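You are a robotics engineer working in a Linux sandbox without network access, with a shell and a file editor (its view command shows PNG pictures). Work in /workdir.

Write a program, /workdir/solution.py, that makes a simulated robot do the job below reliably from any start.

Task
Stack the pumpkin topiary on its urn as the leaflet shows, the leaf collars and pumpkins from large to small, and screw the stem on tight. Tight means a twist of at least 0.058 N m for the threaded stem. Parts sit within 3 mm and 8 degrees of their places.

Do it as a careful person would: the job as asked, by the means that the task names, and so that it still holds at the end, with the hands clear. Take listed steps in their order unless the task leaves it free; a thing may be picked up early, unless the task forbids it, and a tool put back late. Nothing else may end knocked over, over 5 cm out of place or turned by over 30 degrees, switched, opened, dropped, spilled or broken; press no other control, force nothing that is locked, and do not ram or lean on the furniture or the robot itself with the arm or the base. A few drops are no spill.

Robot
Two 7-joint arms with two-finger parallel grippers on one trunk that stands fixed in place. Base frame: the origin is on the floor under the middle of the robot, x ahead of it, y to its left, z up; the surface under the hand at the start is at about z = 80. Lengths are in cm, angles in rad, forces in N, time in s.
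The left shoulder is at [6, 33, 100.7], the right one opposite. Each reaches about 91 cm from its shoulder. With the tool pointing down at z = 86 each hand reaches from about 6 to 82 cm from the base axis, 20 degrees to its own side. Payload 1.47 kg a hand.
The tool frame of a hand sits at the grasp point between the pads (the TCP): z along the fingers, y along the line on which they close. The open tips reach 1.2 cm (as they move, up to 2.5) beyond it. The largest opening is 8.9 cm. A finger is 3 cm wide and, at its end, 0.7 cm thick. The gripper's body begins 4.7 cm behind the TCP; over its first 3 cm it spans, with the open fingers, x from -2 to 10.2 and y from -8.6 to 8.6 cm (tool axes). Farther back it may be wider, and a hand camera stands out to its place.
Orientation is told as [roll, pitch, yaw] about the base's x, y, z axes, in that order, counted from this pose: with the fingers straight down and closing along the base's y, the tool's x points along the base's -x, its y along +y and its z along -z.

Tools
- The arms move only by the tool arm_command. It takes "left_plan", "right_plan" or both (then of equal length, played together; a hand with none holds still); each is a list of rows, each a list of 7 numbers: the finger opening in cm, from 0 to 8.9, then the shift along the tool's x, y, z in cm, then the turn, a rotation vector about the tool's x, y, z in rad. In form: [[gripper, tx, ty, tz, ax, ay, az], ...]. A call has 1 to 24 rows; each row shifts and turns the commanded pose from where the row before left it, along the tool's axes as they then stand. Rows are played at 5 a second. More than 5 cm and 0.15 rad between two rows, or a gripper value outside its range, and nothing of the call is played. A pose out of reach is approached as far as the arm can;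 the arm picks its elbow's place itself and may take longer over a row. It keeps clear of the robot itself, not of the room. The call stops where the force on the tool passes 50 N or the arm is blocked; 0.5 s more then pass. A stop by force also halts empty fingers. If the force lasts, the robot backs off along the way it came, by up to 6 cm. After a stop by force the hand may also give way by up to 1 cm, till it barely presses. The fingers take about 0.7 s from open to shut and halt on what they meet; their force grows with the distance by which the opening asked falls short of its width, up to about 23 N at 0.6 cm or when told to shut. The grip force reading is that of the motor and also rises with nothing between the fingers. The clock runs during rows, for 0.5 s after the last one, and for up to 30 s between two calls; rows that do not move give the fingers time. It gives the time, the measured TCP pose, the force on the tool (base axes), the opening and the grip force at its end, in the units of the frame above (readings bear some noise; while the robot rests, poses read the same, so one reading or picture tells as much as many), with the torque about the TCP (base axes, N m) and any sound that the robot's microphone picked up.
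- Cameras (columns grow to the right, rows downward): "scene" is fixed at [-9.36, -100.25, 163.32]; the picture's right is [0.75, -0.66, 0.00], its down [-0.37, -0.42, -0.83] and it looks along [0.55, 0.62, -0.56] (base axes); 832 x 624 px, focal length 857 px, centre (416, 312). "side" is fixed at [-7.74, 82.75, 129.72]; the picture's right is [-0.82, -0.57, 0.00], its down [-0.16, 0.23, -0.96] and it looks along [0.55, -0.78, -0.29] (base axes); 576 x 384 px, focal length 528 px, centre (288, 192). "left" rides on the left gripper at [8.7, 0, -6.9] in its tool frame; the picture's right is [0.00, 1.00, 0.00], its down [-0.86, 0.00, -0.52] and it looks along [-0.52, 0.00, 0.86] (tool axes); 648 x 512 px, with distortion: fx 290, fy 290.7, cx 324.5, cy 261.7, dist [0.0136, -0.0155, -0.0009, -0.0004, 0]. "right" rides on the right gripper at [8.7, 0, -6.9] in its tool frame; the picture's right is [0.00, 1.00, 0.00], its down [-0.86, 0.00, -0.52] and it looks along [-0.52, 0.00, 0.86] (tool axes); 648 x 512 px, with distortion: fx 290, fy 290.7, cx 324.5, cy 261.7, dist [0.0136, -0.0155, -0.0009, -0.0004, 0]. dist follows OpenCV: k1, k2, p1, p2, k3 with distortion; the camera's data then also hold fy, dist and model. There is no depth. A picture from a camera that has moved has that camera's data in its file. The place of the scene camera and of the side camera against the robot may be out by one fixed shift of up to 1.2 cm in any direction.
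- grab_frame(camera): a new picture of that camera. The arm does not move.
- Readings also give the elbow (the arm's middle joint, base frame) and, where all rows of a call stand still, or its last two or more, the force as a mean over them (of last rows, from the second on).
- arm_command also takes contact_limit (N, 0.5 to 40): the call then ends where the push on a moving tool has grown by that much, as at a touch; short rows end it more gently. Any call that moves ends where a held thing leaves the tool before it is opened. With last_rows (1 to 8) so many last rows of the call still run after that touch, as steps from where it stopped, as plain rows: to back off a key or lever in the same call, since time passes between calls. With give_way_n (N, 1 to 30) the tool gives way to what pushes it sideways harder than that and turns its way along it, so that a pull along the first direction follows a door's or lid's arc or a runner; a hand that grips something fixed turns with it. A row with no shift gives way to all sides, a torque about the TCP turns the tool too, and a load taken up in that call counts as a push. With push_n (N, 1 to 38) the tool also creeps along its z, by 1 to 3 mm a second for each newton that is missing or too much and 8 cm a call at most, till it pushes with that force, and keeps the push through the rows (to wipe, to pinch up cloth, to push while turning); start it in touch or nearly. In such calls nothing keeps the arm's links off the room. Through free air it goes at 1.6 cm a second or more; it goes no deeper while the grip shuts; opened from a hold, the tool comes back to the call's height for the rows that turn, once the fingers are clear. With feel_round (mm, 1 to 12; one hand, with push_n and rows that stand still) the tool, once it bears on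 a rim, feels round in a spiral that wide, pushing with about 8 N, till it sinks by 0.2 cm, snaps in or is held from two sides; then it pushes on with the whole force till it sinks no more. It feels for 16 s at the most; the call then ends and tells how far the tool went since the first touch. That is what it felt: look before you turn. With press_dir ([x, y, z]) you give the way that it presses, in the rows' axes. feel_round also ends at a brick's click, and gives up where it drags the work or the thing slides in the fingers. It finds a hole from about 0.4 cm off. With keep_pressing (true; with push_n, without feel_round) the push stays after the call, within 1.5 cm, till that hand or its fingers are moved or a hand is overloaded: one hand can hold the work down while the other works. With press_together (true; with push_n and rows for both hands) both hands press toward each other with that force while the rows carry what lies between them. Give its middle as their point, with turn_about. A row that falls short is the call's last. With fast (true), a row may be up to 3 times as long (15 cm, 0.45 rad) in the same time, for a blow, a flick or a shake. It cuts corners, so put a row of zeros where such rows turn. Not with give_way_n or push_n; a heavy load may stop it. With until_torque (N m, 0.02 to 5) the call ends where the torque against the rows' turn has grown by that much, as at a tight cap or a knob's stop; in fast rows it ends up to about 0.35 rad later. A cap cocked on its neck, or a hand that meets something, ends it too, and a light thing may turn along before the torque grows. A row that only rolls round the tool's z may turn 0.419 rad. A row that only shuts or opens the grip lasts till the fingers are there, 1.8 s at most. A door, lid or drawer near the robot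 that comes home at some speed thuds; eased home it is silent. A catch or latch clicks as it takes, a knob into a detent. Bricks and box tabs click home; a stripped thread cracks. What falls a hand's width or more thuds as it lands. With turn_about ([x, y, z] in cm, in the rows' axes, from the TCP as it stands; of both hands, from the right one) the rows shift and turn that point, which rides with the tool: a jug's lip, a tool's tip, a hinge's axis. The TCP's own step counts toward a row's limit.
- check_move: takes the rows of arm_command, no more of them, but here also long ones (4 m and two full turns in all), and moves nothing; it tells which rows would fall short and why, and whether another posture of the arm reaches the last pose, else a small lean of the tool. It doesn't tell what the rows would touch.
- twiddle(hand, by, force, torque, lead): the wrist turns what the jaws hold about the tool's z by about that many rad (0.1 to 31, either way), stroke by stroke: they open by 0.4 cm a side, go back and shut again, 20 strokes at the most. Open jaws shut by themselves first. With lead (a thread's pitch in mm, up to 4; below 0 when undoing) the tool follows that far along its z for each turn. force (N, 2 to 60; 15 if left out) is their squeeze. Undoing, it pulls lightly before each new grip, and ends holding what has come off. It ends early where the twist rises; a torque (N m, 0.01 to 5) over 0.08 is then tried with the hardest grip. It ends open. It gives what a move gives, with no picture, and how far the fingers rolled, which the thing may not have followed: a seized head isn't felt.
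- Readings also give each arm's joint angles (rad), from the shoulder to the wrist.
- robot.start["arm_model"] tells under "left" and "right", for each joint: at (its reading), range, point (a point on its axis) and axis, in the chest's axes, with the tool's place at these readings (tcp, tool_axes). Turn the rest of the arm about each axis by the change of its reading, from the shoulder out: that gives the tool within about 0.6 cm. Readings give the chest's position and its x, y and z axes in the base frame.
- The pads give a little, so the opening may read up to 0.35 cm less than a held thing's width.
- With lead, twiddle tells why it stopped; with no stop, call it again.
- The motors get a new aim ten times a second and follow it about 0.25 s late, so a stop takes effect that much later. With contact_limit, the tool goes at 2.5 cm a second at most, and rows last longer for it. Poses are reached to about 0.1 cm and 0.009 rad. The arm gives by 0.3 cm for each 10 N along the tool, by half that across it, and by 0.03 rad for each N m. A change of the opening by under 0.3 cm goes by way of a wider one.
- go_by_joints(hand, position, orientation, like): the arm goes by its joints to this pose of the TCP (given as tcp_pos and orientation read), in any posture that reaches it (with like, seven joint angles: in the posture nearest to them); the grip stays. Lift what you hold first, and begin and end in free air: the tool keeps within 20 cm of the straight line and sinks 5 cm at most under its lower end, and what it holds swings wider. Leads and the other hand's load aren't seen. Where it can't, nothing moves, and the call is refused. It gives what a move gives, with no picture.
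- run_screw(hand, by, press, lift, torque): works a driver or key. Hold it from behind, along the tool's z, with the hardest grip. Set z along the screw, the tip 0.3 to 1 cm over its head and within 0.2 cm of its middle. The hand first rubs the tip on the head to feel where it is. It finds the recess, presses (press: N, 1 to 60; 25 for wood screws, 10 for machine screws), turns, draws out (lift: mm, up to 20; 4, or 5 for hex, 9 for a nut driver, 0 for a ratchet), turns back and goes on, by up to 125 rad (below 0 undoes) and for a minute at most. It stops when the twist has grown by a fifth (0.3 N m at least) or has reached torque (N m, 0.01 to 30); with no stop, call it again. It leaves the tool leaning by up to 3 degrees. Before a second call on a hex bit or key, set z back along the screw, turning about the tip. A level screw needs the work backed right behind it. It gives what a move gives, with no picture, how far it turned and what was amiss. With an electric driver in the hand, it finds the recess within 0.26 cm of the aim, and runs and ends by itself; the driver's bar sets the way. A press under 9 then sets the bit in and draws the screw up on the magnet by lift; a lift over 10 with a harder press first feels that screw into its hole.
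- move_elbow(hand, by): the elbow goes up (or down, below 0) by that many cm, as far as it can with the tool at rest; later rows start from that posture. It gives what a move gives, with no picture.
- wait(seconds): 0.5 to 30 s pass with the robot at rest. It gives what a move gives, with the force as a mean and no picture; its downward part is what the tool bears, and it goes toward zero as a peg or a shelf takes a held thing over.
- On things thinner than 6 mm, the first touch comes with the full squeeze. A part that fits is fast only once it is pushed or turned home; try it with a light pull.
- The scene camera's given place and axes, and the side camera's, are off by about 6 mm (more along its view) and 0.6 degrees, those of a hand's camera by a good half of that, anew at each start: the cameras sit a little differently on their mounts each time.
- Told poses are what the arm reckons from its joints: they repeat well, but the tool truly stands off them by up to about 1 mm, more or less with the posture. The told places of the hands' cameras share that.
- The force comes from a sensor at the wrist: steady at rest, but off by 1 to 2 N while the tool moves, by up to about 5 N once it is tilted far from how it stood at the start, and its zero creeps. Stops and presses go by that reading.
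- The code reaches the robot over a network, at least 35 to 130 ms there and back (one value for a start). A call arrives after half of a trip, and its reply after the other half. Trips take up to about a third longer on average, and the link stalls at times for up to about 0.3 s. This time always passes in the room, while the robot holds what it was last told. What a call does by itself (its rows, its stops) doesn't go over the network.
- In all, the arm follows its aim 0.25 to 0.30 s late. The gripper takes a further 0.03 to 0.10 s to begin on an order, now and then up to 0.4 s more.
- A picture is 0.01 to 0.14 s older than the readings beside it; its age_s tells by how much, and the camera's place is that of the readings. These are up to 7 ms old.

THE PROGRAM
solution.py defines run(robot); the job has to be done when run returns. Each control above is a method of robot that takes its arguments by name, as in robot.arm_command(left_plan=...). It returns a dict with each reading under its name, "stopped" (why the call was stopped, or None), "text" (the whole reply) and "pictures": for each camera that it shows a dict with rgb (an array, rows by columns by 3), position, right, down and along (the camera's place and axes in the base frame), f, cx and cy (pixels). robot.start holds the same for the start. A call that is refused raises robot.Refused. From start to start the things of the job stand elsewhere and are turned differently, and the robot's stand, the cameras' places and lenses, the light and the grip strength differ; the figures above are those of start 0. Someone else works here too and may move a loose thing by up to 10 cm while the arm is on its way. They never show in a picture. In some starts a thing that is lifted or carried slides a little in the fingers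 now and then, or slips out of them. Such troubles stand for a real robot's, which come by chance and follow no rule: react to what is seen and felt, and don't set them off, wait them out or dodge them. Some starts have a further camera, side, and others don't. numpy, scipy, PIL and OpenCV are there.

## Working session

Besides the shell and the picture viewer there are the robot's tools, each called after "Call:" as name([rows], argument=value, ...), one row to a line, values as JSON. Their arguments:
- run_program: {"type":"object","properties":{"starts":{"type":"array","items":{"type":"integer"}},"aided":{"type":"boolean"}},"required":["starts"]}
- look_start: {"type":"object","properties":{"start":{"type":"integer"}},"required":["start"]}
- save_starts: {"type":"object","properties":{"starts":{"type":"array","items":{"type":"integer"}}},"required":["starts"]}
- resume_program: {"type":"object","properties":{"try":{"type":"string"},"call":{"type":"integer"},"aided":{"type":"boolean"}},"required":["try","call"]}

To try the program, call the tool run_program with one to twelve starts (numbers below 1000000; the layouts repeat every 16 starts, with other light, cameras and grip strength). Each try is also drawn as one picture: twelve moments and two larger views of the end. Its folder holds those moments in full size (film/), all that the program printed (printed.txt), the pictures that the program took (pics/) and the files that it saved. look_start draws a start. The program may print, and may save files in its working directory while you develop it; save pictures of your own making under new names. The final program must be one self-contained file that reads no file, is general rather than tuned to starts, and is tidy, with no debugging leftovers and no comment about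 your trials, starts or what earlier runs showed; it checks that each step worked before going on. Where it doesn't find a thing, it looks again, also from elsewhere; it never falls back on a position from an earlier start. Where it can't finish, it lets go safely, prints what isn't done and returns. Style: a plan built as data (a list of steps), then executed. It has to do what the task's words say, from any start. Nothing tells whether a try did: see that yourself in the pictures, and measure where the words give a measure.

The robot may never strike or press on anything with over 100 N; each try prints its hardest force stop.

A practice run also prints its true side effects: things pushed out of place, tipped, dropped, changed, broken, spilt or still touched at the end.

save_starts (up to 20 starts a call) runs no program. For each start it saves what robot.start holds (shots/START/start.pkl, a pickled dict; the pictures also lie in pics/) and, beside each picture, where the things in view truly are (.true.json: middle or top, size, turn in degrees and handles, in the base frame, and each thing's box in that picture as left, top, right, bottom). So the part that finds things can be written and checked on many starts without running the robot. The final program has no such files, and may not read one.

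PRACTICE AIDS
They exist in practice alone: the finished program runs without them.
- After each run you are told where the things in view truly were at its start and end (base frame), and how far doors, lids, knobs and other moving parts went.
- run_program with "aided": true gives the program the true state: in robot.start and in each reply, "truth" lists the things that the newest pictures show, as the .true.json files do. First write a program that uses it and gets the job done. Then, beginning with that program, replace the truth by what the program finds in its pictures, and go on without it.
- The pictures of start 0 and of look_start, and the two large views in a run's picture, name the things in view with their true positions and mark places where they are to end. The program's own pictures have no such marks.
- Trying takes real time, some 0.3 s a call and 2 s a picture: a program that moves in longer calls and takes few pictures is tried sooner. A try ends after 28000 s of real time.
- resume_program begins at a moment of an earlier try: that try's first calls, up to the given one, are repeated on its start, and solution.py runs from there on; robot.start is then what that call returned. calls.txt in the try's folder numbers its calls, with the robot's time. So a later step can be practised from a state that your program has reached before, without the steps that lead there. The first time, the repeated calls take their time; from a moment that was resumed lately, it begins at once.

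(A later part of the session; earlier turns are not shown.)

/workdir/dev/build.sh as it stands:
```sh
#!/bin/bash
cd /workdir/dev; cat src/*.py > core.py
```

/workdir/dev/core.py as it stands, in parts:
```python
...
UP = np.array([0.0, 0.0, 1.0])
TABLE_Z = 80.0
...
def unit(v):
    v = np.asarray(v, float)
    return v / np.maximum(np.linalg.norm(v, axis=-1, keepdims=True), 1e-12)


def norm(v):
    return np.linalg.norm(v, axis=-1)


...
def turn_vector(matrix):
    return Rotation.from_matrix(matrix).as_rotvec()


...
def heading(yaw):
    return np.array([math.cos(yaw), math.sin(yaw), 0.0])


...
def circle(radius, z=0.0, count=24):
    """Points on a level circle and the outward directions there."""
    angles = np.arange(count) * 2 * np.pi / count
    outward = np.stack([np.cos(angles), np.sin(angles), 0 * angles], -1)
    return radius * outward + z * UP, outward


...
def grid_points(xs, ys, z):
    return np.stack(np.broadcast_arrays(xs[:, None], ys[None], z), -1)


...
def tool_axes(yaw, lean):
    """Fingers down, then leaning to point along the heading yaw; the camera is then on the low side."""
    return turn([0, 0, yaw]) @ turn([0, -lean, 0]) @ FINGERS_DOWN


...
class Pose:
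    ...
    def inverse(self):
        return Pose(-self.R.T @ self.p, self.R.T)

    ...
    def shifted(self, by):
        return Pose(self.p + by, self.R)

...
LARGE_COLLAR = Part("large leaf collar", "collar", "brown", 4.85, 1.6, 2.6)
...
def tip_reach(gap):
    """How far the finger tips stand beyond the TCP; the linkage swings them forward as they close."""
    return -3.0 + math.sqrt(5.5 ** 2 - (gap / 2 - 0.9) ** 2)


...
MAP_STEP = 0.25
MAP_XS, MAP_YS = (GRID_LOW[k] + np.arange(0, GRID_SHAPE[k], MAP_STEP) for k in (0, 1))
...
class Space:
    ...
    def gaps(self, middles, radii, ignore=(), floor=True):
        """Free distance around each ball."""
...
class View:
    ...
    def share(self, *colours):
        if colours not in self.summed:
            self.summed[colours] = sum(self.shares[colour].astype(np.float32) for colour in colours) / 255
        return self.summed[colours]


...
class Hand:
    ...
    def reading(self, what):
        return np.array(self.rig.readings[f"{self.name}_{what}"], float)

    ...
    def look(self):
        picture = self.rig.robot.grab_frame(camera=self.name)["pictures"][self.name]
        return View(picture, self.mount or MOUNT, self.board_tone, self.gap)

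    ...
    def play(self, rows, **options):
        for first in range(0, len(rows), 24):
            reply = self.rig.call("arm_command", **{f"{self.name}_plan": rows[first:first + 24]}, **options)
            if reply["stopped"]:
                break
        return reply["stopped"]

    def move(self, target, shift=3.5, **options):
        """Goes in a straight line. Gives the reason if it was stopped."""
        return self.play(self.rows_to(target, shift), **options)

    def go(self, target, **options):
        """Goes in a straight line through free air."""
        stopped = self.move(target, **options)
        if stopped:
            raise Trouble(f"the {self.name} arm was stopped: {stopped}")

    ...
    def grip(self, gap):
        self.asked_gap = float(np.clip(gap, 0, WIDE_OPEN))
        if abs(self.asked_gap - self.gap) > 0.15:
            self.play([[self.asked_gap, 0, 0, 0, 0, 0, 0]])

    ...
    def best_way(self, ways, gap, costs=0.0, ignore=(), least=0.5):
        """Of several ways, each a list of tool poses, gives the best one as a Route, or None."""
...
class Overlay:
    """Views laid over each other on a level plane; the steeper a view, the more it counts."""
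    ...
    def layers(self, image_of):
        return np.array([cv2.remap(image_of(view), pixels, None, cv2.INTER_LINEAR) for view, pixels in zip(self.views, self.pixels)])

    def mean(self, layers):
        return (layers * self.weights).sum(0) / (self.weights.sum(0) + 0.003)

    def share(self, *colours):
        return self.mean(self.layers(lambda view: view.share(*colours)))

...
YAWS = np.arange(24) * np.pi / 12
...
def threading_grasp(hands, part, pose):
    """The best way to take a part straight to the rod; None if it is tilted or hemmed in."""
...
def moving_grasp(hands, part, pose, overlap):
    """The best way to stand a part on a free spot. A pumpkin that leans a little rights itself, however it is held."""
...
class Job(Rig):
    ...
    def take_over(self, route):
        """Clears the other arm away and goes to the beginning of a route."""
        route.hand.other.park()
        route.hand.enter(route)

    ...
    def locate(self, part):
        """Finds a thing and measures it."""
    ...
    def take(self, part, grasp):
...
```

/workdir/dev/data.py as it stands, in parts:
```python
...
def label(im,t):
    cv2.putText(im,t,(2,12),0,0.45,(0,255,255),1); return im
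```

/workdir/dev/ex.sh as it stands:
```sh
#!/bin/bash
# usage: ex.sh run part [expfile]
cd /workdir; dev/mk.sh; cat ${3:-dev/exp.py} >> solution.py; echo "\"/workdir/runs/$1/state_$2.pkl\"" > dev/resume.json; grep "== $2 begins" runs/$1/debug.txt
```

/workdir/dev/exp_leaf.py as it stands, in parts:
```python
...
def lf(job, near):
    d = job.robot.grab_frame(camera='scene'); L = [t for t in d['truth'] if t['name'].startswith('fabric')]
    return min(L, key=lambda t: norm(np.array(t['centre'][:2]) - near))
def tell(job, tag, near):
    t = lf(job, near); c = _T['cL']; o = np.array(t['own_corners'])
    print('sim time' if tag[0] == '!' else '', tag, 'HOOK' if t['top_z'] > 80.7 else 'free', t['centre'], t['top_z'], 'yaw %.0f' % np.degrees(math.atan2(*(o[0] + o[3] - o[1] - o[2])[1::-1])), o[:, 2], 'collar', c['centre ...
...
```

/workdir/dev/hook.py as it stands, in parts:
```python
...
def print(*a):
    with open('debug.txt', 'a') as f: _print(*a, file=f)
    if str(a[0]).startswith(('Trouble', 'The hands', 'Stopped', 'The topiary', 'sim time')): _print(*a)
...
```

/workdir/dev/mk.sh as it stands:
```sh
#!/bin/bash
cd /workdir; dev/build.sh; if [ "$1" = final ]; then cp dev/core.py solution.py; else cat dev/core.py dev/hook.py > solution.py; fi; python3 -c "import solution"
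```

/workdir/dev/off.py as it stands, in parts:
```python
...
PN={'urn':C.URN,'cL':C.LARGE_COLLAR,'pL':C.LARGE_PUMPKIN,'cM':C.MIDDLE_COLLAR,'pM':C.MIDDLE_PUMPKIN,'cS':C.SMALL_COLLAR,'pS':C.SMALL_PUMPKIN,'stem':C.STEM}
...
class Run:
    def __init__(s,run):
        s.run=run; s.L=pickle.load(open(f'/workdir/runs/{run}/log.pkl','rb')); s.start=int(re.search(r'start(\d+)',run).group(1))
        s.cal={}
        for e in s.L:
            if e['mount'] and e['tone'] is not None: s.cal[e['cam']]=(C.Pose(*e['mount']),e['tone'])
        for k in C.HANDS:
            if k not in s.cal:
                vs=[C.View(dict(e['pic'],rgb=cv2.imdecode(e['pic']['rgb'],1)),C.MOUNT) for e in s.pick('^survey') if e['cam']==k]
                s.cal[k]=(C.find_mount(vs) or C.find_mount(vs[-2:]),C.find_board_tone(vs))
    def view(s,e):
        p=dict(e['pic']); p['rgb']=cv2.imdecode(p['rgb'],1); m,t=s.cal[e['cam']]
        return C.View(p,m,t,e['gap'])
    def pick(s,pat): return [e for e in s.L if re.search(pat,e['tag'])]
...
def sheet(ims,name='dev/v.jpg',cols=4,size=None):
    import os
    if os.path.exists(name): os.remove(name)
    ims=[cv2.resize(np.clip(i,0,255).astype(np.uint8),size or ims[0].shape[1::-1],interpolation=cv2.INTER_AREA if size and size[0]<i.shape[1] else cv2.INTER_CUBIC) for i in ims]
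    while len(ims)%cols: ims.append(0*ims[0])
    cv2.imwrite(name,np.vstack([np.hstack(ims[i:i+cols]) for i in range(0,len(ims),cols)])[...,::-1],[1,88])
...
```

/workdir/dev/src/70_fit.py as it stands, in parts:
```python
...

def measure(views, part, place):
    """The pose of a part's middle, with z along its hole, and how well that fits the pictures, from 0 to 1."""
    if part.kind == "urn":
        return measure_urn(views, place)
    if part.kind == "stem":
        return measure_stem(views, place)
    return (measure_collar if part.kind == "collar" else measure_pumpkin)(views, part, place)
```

View /workdir/dev/v.jpg

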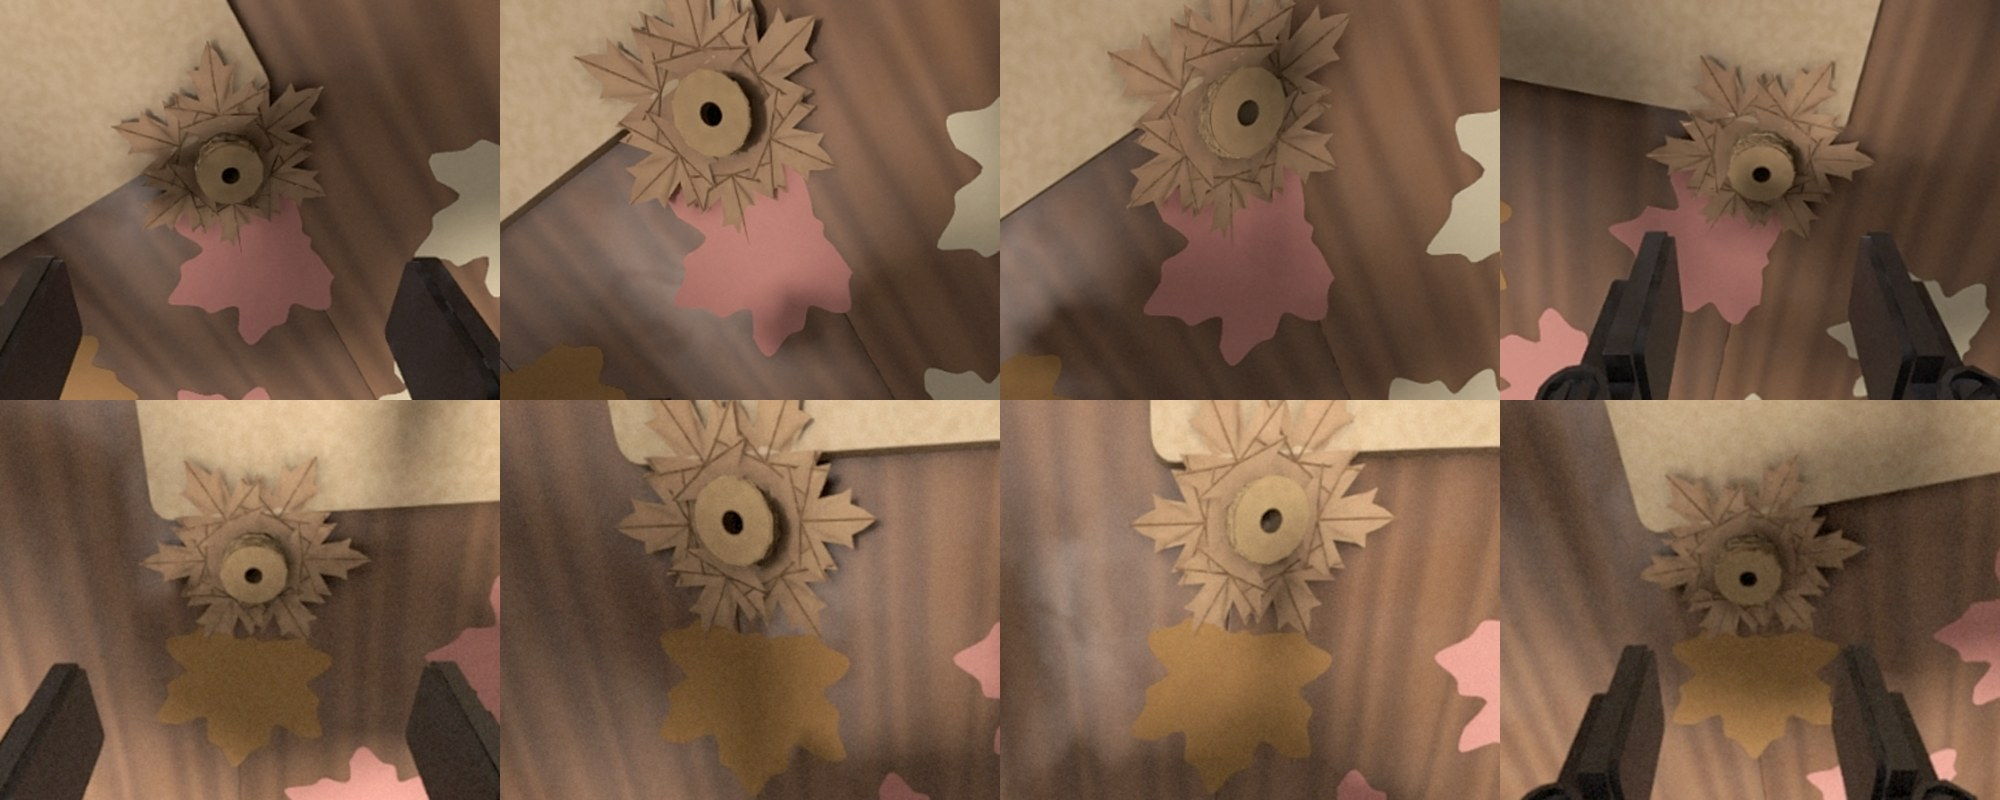

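```bash
cd /workdir && cat dev/exp_leaf_head.py > dev/exp_leaf.py && cat >> dev/exp_leaf.py <<'E'
def drag(job, near, centre, by, gap=1.5, force=2):
    t = lf(job, near); c = np.array(t['centre']); d = unit((c - centre) * (1, 1, 0))
    spot = centre + d * max(norm((c - centre)[:2]), 6.5); spot[2] = 80
    hand = job.hands['right']; ways = []
    for yaw in YAWS:
        if abs(heading(yaw) @ d) > 0.95:
            R = tool_axes(yaw, 0); at = Pose(spot + (tip_reach(gap) + 0.4) * UP, R)
            ways.append([at.shifted(6 * UP), at, at.shifted(by * d)])
    r = hand.best_way(ways, gap); hand.grip(gap); job.take_over(r)
    hand.go(r.poses[1], shift=1.5, contact_limit=5)
    hand.move(r.poses[1].shifted(-0.8 * UP), shift=0.15, contact_limit=1.5); tell(job, 'touch', near); print(hand.pose.p, hand.reading('force'))
    step = hand.pose.R.T @ d * 0.5
    hand.play([[gap, 0, 0, 0, 0, 0, 0]] * 2 + [[gap, *step.tolist(), 0, 0, 0]] * int(by / 0.5), push_n=force); tell(job, '!dragged', near); print(hand.pose.p, hand.reading('force'))
    hand.go(hand.pose.shifted(1 * UP), shift=0.2); tell(job, 'up1', near)
    hand.go(hand.pose.shifted(5 * UP), shift=1.5); tell(job, '!up', near)
def experiment(job, spy):
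    part = LARGE_COLLAR
    pose = job.locate(part); near = pose.p[:2] + (0, -6)
    print(lf(job, near)); tell(job, '!start', near)
    drag(job, near, pose.p, 3.5)
    pose = job.locate(part); g = moving_grasp(job.hands.values(), part, pose, 0)
    job.take(part, g); tell(job, '!taken', near)
E
dev/ex.sh 029_start60 cL dev/exp_leaf.py
```

```text
== cL begins after call 58
```

Call:
resume_program(try="runs/029_start60", call=58, aided=true)

```text
start 60: the program ran to its end; ended at 163 s after 49 calls; force stops 0; side effects: leaf pink was pushed out of place; tp collar brown is still touched; picture: runs/039_start60/film.png
truly, at the start (base frame, cm): topiary urn middle [67.5, 1.9, 91.5], turned 79.0 degrees; leaf collar middle [71.2, -40.2, 81.3], turned -81.0 degrees; large topiary pumpkin middle [54.3, 27.8, 83.1], turned -178.0 degrees; leaf collar middle [49.1, -20.6, 81.1], turned -9.0 degrees; middle-sized topiary pumpkin middle [49.8, -2.1, 81.9], turned -38.0 degrees; leaf collar middle [51.6, -39.9, 81.4], turned -55.0 degrees; small topiary pumpkin middle [60.2, 14.3, 82.5], turned -157.0 degrees; threaded stem middle [58.1, -7.1, 81.7], turned 145.0 degrees; topiary pumpkin board middle [61.1, 22.6, 80.4], turned -96.0 degrees; mini pumpkin middle [63.0, 44.5, 83.6], turned -5.0 degrees; wooden crate middle [60.0, 51.0, 85.5], turned 0.0 degrees; tall foam gourd middle [62.0, 51.7, 87.5], turned -76.0 degrees
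truly, at the end (base frame, cm): topiary urn middle [67.5, 1.9, 91.5], turned 79.0 degrees; leaf collar middle [70.9, -42.5, 88.1], turned -78.0 degrees; large topiary pumpkin middle [54.3, 27.8, 83.1], turned -178.0 degrees; leaf collar middle [49.1, -20.6, 81.1], turned -9.0 degrees; middle-sized topiary pumpkin middle [49.8, -2.1, 81.9], turned -38.0 degrees; leaf collar middle [51.6, -39.9, 81.4], turned -55.0 degrees; small topiary pumpkin middle [60.2, 14.3, 82.5], turned -157.0 degrees; threaded stem middle [58.1, -7.1, 81.7], turned 145.0 degrees; fabric maple leaf middle [70.0, -47.8, 85.1], its own corners [[72.2, -49.7, 81.9], [71.6, -45.2, 87.0], [67.4, -45.0, 87.8], [68.3, -48.0, 80.6]], 66% lying open; fabric maple leaf middle [81.7, -48.5, 80.0], its own corners [[83.8, -52.4, 80.0], [83.5, -44.5, 80.0], [79.0, -44.4, 80.0], [79.3, -52.9, 80.0]], 100% lying open; fabric maple leaf middle [63.2, -55.1, 80.0], its own corners [[63.4, -59.5, 80.0], [66.6, -52.2, 80.0], [62.6, -50.1, 80.0], [59.2, -58.0, 80.0]], 100% lying open; fabric maple leaf middle [56.5, -46.3, 80.0], its own corners [[60.6, -44.9, 80.0], [52.8, -43.9, 80.0], [51.9, -48.3, 80.0], [60.4, -49.4, 80.0]], 100% lying open; fabric maple leaf middle [74.7, -58.7, 80.0], its own corners [[75.2, -63.1, 80.0], [77.9, -55.7, 80.0], [73.8, -53.8, 80.0], [70.8, -61.8, 80.0]], 100% lying open; topiary collar board middle [62.6, -26.8, 80.4], turned -89.0 degrees; large pine cone middle [92.5, -43.4, 83.1], turned 0.0 degrees; fabric maple leaf middle [86.5, -61.9, 80.0], its own corners [[83.2, -59.0, 80.0], [86.2, -66.3, 80.0], [90.5, -64.8, 80.0], [87.2, -56.9, 80.0]], 100% lying open
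truly, parts that move: lantern door turns from 0 (shut) to 120 (open) degrees: 0 at the start, 0 to 0 on the way, 0 at the end
sim time !start free [70.1, -45.3, 80.0] 80.1 yaw -93 [80. 80. 80. 80.] collar [71.2, -40.2, 81.3] 10
sim time !dragged free [69.4, -48.7, 80.0] 80.1 yaw -92 [80.  80.  80.  80.1] collar [70.7, -42.1, 81.1] 8
sim time !up free [69.4, -48.7, 80.0] 80.1 yaw -92 [80.  80.  80.  80.1] collar [70.7, -42.1, 81.1] 8
sim time !taken HOOK [70.0, -47.8, 85.0] 87.8 yaw -79 [81.9 87.  87.8 80.6] collar [70.9, -42.5, 88.1] 7
sim time 162.4 calls 107 pics 11 cpu 6
```

```bash
cd /workdir && cat dev/exp_leaf_head.py > dev/exp_leaf.py && cat >> dev/exp_leaf.py <<'E'
def spread_pose(pin, d, gap, rise, side):
    phi = math.asin(rise / (gap + 1.4))
    y, z = side * (d * math.cos(phi) - UP * math.sin(phi)), -UP * math.cos(phi) - d * math.sin(phi)
    R = np.column_stack([np.cross(y, z), y, z])
    return Pose(pin - R @ (0, side * (gap / 2 + 0.7), tip_reach(gap)), R)
def spread(job, near, pose, force=4):
    t = lf(job, near); c = np.array(t['centre']); d = unit((c - pose.p) * (1, 1, 0))
    pin = pose.p + d * 6.3; pin[2] = 80
    hand = job.hands['right']; gaps = np.arange(3.3, 8.91, 0.4); rises = np.linspace(pose.p[2] - 80 + 0.1, pose.p[2] - 80 + 0.6, len(gaps))
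    ways = [[spread_pose(pin + 6 * UP, d, gaps[0], rises[0], s), spread_pose(pin + 0.5 * UP, d, gaps[0], rises[0], s), spread_pose(pin, d, gaps[-1], rises[-1], s)] for s in (1, -1)]
    r = hand.best_way(ways, gaps[0], ignore=(LARGE_COLLAR,), least=0.2); side = (1, -1)[r.choice]; hand.grip(gaps[0]); job.take_over(r)
    hand.go(r.poses[1], shift=1.5, contact_limit=5)
    hand.move(r.poses[1].shifted(-1.0 * UP), shift=0.15, contact_limit=2); tell(job, '!touch', near); print(hand.pose.p, r.poses[1].p, hand.reading('force'))
    poses = [spread_pose(pin, d, g, h, side) for g, h in zip(gaps, rises)]
    rows = []
    for g, a, b in zip(gaps[1:], poses, poses[1:]):
        s = a.inverse() @ b; rows += [[g, *s.p.tolist(), *turn_vector(s.R).tolist()]]
    for k in range(0, 14, 5):
        hand.play([[rows[k][0] - 0.4, 0, 0, 0, 0, 0, 0]] * 3 + rows[k:k + 5], push_n=force, press_dir=(hand.pose.R.T @ -UP).tolist()); tell(job, '!spread', near); print(hand.pose.p, poses[min(k + 5, 14)].p, hand.reading('force'), hand.gap); hand.look()
    hand.asked_gap = 8.9
    hand.go(hand.pose.shifted(1 * UP), shift=0.2); tell(job, 'up1', near)
    hand.go(hand.pose.shifted(5 * UP), shift=1.5); tell(job, '!up', near); hand.look()
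def experiment(job, spy):
    part = LARGE_COLLAR
    pose = job.locate(part); near = pose.p[:2] + (0, -6)
    print(lf(job, near)); tell(job, '!start', near)
    spread(job, near, pose)
    pose = job.locate(part); g = threading_grasp(job.hands.values(), part, pose) or moving_grasp(job.hands.values(), part, pose, 0)
    job.take(part, g); tell(job, '!taken', near)
E
dev/ex.sh 029_start60 cL dev/exp_leaf.py
```

```text
== cL begins after call 58
```

Call:
resume_program(try="runs/029_start60", call=58, aided=true)

```text
start 60: the program ran to its end; ended at 169 s after 62 calls; force stops 0; side effects: tp collar brown is still touched; picture: runs/040_start60/film.png
truly, at the start (base frame, cm): topiary urn middle [67.5, 1.9, 91.5], turned 79.0 degrees; leaf collar middle [71.2, -40.2, 81.3], turned -81.0 degrees; large topiary pumpkin middle [54.3, 27.8, 83.1], turned -178.0 degrees; leaf collar middle [49.1, -20.6, 81.1], turned -9.0 degrees; middle-sized topiary pumpkin middle [49.8, -2.1, 81.9], turned -38.0 degrees; leaf collar middle [51.6, -39.9, 81.4], turned -55.0 degrees; small topiary pumpkin middle [60.2, 14.3, 82.5], turned -157.0 degrees; threaded stem middle [58.1, -7.1, 81.7], turned 145.0 degrees; topiary pumpkin board middle [61.1, 22.6, 80.4], turned -96.0 degrees; mini pumpkin middle [63.0, 44.5, 83.6], turned -5.0 degrees; wooden crate middle [60.0, 51.0, 85.5], turned 0.0 degrees; tall foam gourd middle [62.0, 51.7, 87.5], turned -76.0 degrees
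truly, at the end (base frame, cm): topiary urn middle [67.5, 1.9, 91.5], turned 79.0 degrees; leaf collar middle [73.3, -34.5, 88.3], turned -90.0 degrees; large topiary pumpkin middle [54.3, 27.8, 83.1], turned -178.0 degrees; leaf collar middle [48.7, -20.0, 81.1], turned 1.0 degrees; middle-sized topiary pumpkin middle [49.8, -2.1, 81.9], turned -38.0 degrees; leaf collar middle [52.2, -40.0, 80.8], turned -66.0 degrees; small topiary pumpkin middle [60.2, 14.3, 82.5], turned -157.0 degrees; threaded stem middle [58.1, -7.1, 81.7], turned 145.0 degrees; fabric maple leaf middle [70.1, -45.3, 80.0], its own corners [[71.9, -49.3, 80.0], [72.2, -41.4, 80.0], [67.7, -40.9, 80.0], [67.4, -49.5, 80.0]], 100% lying open; topiary collar board middle [63.1, -23.7, 80.4], turned -80.0 degrees; fabric maple leaf middle [81.7, -48.5, 80.0], its own corners [[83.8, -52.4, 80.0], [83.5, -44.5, 80.0], [79.0, -44.4, 80.0], [79.3, -52.9, 80.0]], 100% lying open; large pine cone middle [92.5, -43.4, 83.1], turned 0.0 degrees; fabric maple leaf middle [56.5, -46.3, 80.0], its own corners [[60.6, -44.9, 80.0], [52.8, -43.9, 80.0], [51.9, -48.3, 80.0], [60.4, -49.4, 80.0]], 100% lying open; fabric maple leaf middle [63.2, -55.1, 80.0], its own corners [[63.4, -59.5, 80.0], [66.6, -52.2, 80.0], [62.6, -50.1, 80.0], [59.2, -58.0, 80.0]], 100% lying open; fabric maple leaf middle [74.7, -58.7, 80.0], its own corners [[75.2, -63.1, 80.0], [77.9, -55.7, 80.0], [73.8, -53.8, 80.0], [70.8, -61.8, 80.0]], 100% lying open; large pine cone middle [97.0, -50.6, 83.3], turned 70.0 degrees
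truly, parts that move: lantern door turns from 0 (shut) to 120 (open) degrees: 0 at the start, 0 to 0 on the way, 0 at the end
sim time !start free [70.1, -45.3, 80.0] 80.1 yaw -93 [80. 80. 80. 80.] collar [71.2, -40.2, 81.3] 10
sim time !touch free [70.2, -45.3, 80.0] 80.1 yaw -93 [80. 80. 80. 80.] collar [71.2, -40.2, 81.3] 10
sim time !spread free [70.1, -45.4, 80.0] 80.0 yaw -93 [80. 80. 80. 80.] collar [71.8, -38.8, 81.4] 6
sim time !spread free [70.1, -45.5, 80.0] 80.0 yaw -92 [80. 80. 80. 80.] collar [72.7, -37.0, 81.4] 5
sim time !spread free [70.1, -45.3, 80.0] 80.0 yaw -92 [80. 80. 80. 80.] collar [73.6, -35.4, 81.4] 3
sim time !up free [70.1, -45.3, 80.0] 80.0 yaw -92 [80. 80. 80. 80.] collar [73.6, -35.5, 81.3] 10
sim time !taken free [70.1, -45.3, 80.0] 80.0 yaw -92 [80. 80. 80. 80.] collar [73.3, -34.5, 88.3] 10
sim time 169.2 calls 120 pics 15 cpu 6
```

```bash
cd /workdir && cp -r dev/src dev/src_bak2 && python3 - <<'E'
import re
p='dev/src/70_fit.py'; s=open(p).read()
s=s.replace('''def measure(views, part, place):''','''def felt_under(views, part, pose):
    """A spot beside a collar on a fabric leaf that lies partly under it, or None."""
    felt = ndimage.binary_opening(Overlay(views, TABLE_Z).share("felt") > 0.5, np.ones((3, 3)))
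    cells = grid_points(MAP_XS, MAP_YS, TABLE_Z)
    beyond_rim = norm((cells - pose.p)[..., :2]) - part.radius
    under_rim = (beyond_rim < 0.2) & ((pose.p - cells) @ pose.axis < part.height / 2 + 0.45)
    patches = ndimage.label(felt)[0]
    depth = ndimage.distance_transform_edt(felt & np.isin(patches, patches[under_rim])) * MAP_STEP
    depth[np.abs(beyond_rim - 1.4) > 0.2] = 0
    return cells[np.unravel_index(depth.argmax(), depth.shape)] if depth.max() > 0.8 else None


def measure(views, part, place):''')
open(p,'w').write(s)
E
dev/build.sh; cat > dev/t_felt.py <<'E'
import sys,glob,os; sys.path.insert(0,'/workdir/dev')
from off import *
ims=[]
for run in sorted(os.listdir('runs')):
    if not os.path.exists(f'runs/{run}/log.pkl') or not (sys.argv[1:] == [] or run[:3] in sys.argv[1:]): continue
    try: r=Run(run)
    except Exception as e: continue
    for n in ('cL','cM','cS'):
        L=r.pick(f'close_views {n}')[:3]
        if len(L)<3: continue
        vs=[r.view(e) for e in L]; t=L[-1]['T'].get(n)
        if not t: continue
        pose,fit=C.measure(vs,PN[n],np.array(t['centre']))
        pin=C.felt_under(vs,PN[n],pose)
        ov=C.Overlay(vs,80); f=ov.share('felt'); cells=C.grid_points(C.MAP_XS,C.MAP_YS,80); b=C.norm((cells-pose.p)[...,:2])-PN[n].radius
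        near=b[C.ndimage.binary_opening(f>0.5,np.ones((3,3)))]
        print(run,r.start%16,n,pose.p,'fit %.2f'%fit,'nearest felt %.1f'%(near.min() if len(near) else 99),'PIN' if pin is not None else '',pin if pin is not None else '')
        if len(near) and near.min()<1:
            im=np.dstack([ov.mean(ov.layers(lambda v:np.ascontiguousarray(v.rgb[...,k]))) for k in range(3)])*1.3
            i,j=np.unravel_index(b.argmin(),b.shape); im=np.clip(np.pad(im,((48,48),(48,48),(0,0)))[i:i+96,j:j+96],0,255).astype(np.uint8); m=np.pad(f,48)[i:i+96,j:j+96]
            im=cv2.resize(im,(288,288)); m=cv2.resize(m,(288,288))
            cv2.drawContours(im,cv2.findContours((m>0.5).astype(np.uint8),cv2.RETR_LIST,cv2.CHAIN_APPROX_NONE)[0],-1,(0,255,0),1)
            if pin is not None: cv2.circle(im,(int(144+12*(pin[1]-pose.p[1])),int(144+12*(pin[0]-pose.p[0]))),4,(255,0,0),-1)
            cv2.putText(im,f'{run} {n}',(2,14),0,0.5,(255,255,255),1); ims.append(im)
sheet(ims[:24],cols=6)
E
python3 dev/t_felt.py 010 011 017 018 029 031 035
```

```text
017_start2 2 cL [ 65.79 -53.32  81.54] fit 1.00 nearest felt -1.2 PIN [ 69.5 -58.5  80. ]
017_start2 2 cM [ 55.6  -32.14  81.62] fit 1.00 nearest felt 99.0  
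017_start2 2 cS [ 52.93 -54.51  81.41] fit 1.00 nearest felt 1.1  
017_start4 4 cL [ 59.09 -33.35  81.63] fit 1.00 nearest felt 14.7  
017_start4 4 cM [ 46.61 -29.93  81.42] fit 1.00 nearest felt 22.4  
017_start4 4 cS [ 53.56 -54.02  81.59] fit 0.99 nearest felt 1.7  
018_start35 3 cL [ 75.28 -42.15  81.72] fit 1.00 nearest felt 9.3  
018_start35 3 cM [ 68.74 -24.04  80.77] fit 1.00 nearest felt 26.2  
018_start35 3 cS [ 58.47 -51.07  81.68] fit 0.99 nearest felt 4.2  
018_start37 5 cL [ 61.23 -50.8   81.59] fit 1.00 nearest felt 0.6  
018_start37 5 cM [ 62.96 -22.    80.65] fit 1.00 nearest felt 99.0  
018_start37 5 cS [ 48.35 -42.29  81.55] fit 1.00 nearest felt 99.0  
018_start39 7 cL [ 68.69 -36.72  81.59] fit 1.00 nearest felt 1.0  
018_start39 7 cM [ 70.77 -16.37  81.59] fit 1.00 nearest felt 20.8  
018_start39 7 cS [ 55.85 -39.02  81.44] fit 1.00 nearest felt 1.9  
018_start42 10 cL [ 65.28 -51.37  81.64] fit 1.00 nearest felt 0.2  
018_start42 10 cM [ 44.82 -31.93  81.36] fit 1.00 nearest felt 23.3  
018_start42 10 cS [ 44.95 -22.23  80.65] fit 1.00 nearest felt 99.0  
018_start44 12 cL [ 71.26 -40.06  81.31] fit 1.00 nearest felt -1.5 PIN [ 70. -46.  80.]
018_start44 12 cM [ 49.06 -20.51  81.01] fit 1.00 nearest felt 99.0  
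018_start44 12 cS [ 51.59 -39.91  81.36] fit 1.00 nearest felt 0.8  
018_start46 14 cL [ 71.66 -40.38  81.47] fit 0.86 nearest felt 2.7  
018_start46 14 cM [ 49.82 -26.87  81.66] fit 0.99 nearest felt 17.7  
018_start46 14 cS [ 49.65 -42.62  81.37] fit 1.00 nearest felt 2.6  
029_start48 0 cL [ 73.66 -47.08  81.37] fit 0.97 nearest felt 2.9  
029_start48 0 cM [ 46.5  -28.42  80.9 ] fit 1.00 nearest felt 21.6  
029_start48 0 cS [ 54.06 -47.72  81.65] fit 0.99 nearest felt 3.0  
029_start54 6 cL [ 63.2  -51.96  81.53] fit 1.00 nearest felt -0.8 PIN [ 64.5  -58.25  80.  ]
029_start54 6 cM [ 61.77 -35.79  81.69] fit 1.00 nearest felt 16.3  
029_start54 6 cS [ 46.73 -53.59  81.1 ] fit 1.00 nearest felt 2.1  
029_start56 8 cL [ 76.92 -36.48  81.2 ] fit 0.86 nearest felt 6.2  
029_start56 8 cM [50.9   3.98 80.76] fit 1.00 nearest felt 99.0  
029_start56 8 cS [ 59.58 -30.9   81.66] fit 0.84 nearest felt 13.9  
029_start57 9 cL [ 56.13 -57.94  81.15] fit 1.00 nearest felt 1.3  
029_start57 9 cM [ 47.49 -13.91  80.77] fit 1.00 nearest felt 99.0  
029_start57 9 cS [ 44.68 -32.98  81.35] fit 0.95 nearest felt 99.0  
029_start59 11 cL [ 66.25 -54.05  81.13] fit 1.00 nearest felt -1.3 PIN [ 70.   -59.25  80.  ]
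029_start59 11 cM [ 71.25 -34.43  81.6 ] fit 1.00 nearest felt 17.8  
029_start59 11 cS [ 49.99 -20.07  80.69] fit 1.00 nearest felt 99.0  
029_start60 12 cL [ 71.22 -40.11  81.19] fit 1.00 nearest felt -1.7 PIN [ 69.75 -46.    80.  ]
029_start60 12 cM [ 49.14 -20.55  81.01] fit 1.00 nearest felt 99.0  
029_start60 12 cS [ 51.63 -39.99  81.32] fit 1.00 nearest felt 0.8  
031_start49 1 cL [ 56.84 -51.08  81.64] fit 1.00 nearest felt 2.8  
031_start49 1 cM [ 63.96 -30.08  81.55] fit 1.00 nearest felt 22.3  
031_start49 1 cS [ 50.56 -39.36  81.57] fit 1.00 nearest felt 16.2  
031_start50 2 cL [ 65.78 -53.29  81.51] fit 1.00 nearest felt -1.1 PIN [ 69.5 -58.5  80. ]
031_start50 2 cM [ 55.58 -32.19  81.56] fit 0.99 nearest felt 22.7  
031_start50 2 cS [ 52.78 -54.4   81.42] fit 1.00 nearest felt 1.1  
031_start51 3 cL [ 75.33 -42.1   81.69] fit 1.00 nearest felt 9.2  
031_start51 3 cM [ 68.77 -24.01  80.69] fit 1.00 nearest felt 31.6  
031_start51 3 cS [ 58.48 -51.01  81.63] fit 0.95 nearest felt 4.3  
031_start53 5 cL [ 61.24 -50.79  81.61] fit 1.00 nearest felt 0.6  
031_start53 5 cM [ 62.95 -21.95  80.7 ] fit 1.00 nearest felt 30.4  
031_start53 5 cS [ 48.37 -42.21  81.61] fit 1.00 nearest felt 99.0  
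031_start61 13 cL [ 51.98 -45.08  81.18] fit 1.00 nearest felt -1.0 PIN [ 52.5  -51.25  80.  ]
031_start61 13 cM [66.24 -9.37 80.74] fit 1.00 nearest felt 22.6  
031_start61 13 cS [ 45.53 -24.55  81.23] fit 1.00 nearest felt 99.0  
031_start63 15 cL [ 59.94 -35.03  81.68] fit 1.00 nearest felt 1.7  
031_start63 15 cM [ 50.95 -13.78  81.57] fit 1.00 nearest felt 26.2  
031_start63 15 cS [ 47.24 -38.71  81.5 ] fit 1.00 nearest felt 1.9  
035_start108 12 cL [ 71.21 -40.15  81.17] fit 1.00 nearest felt -1.6 PIN [ 70.   -46.25  80.  ]
035_start109 13 cL [ 51.89 -44.98  81.15] fit 1.00 nearest felt -1.0 PIN [ 50. -51.  80.]
035_start44 12 cL [ 71.24 -40.05  81.32] fit 1.00 nearest felt -1.5 PIN [ 70. -46.  80.]
035_start61 13 cL [ 51.98 -45.05  81.14] fit 1.00 nearest felt -1.0 PIN [ 50.75 -51.25  80.  ]
035_start76 12 cL [ 71.2 -40.2  81.2] fit 1.00 nearest felt -1.6 PIN [ 70.   -46.25  80.  ]
035_start77 13 cL [ 51.94 -45.01  81.17] fit 1.00 nearest felt -1.0 PIN [ 51.   -51.25  80.  ]
035_start92 12 cL [ 71.2  -40.18  81.23] fit 1.00 nearest felt -1.6 PIN [ 70.   -46.25  80.  ]
035_start93 13 cL [ 51.88 -44.86  81.15] fit 1.00 nearest felt -1.0 PIN [ 51.25 -51.25  80.  ]
```

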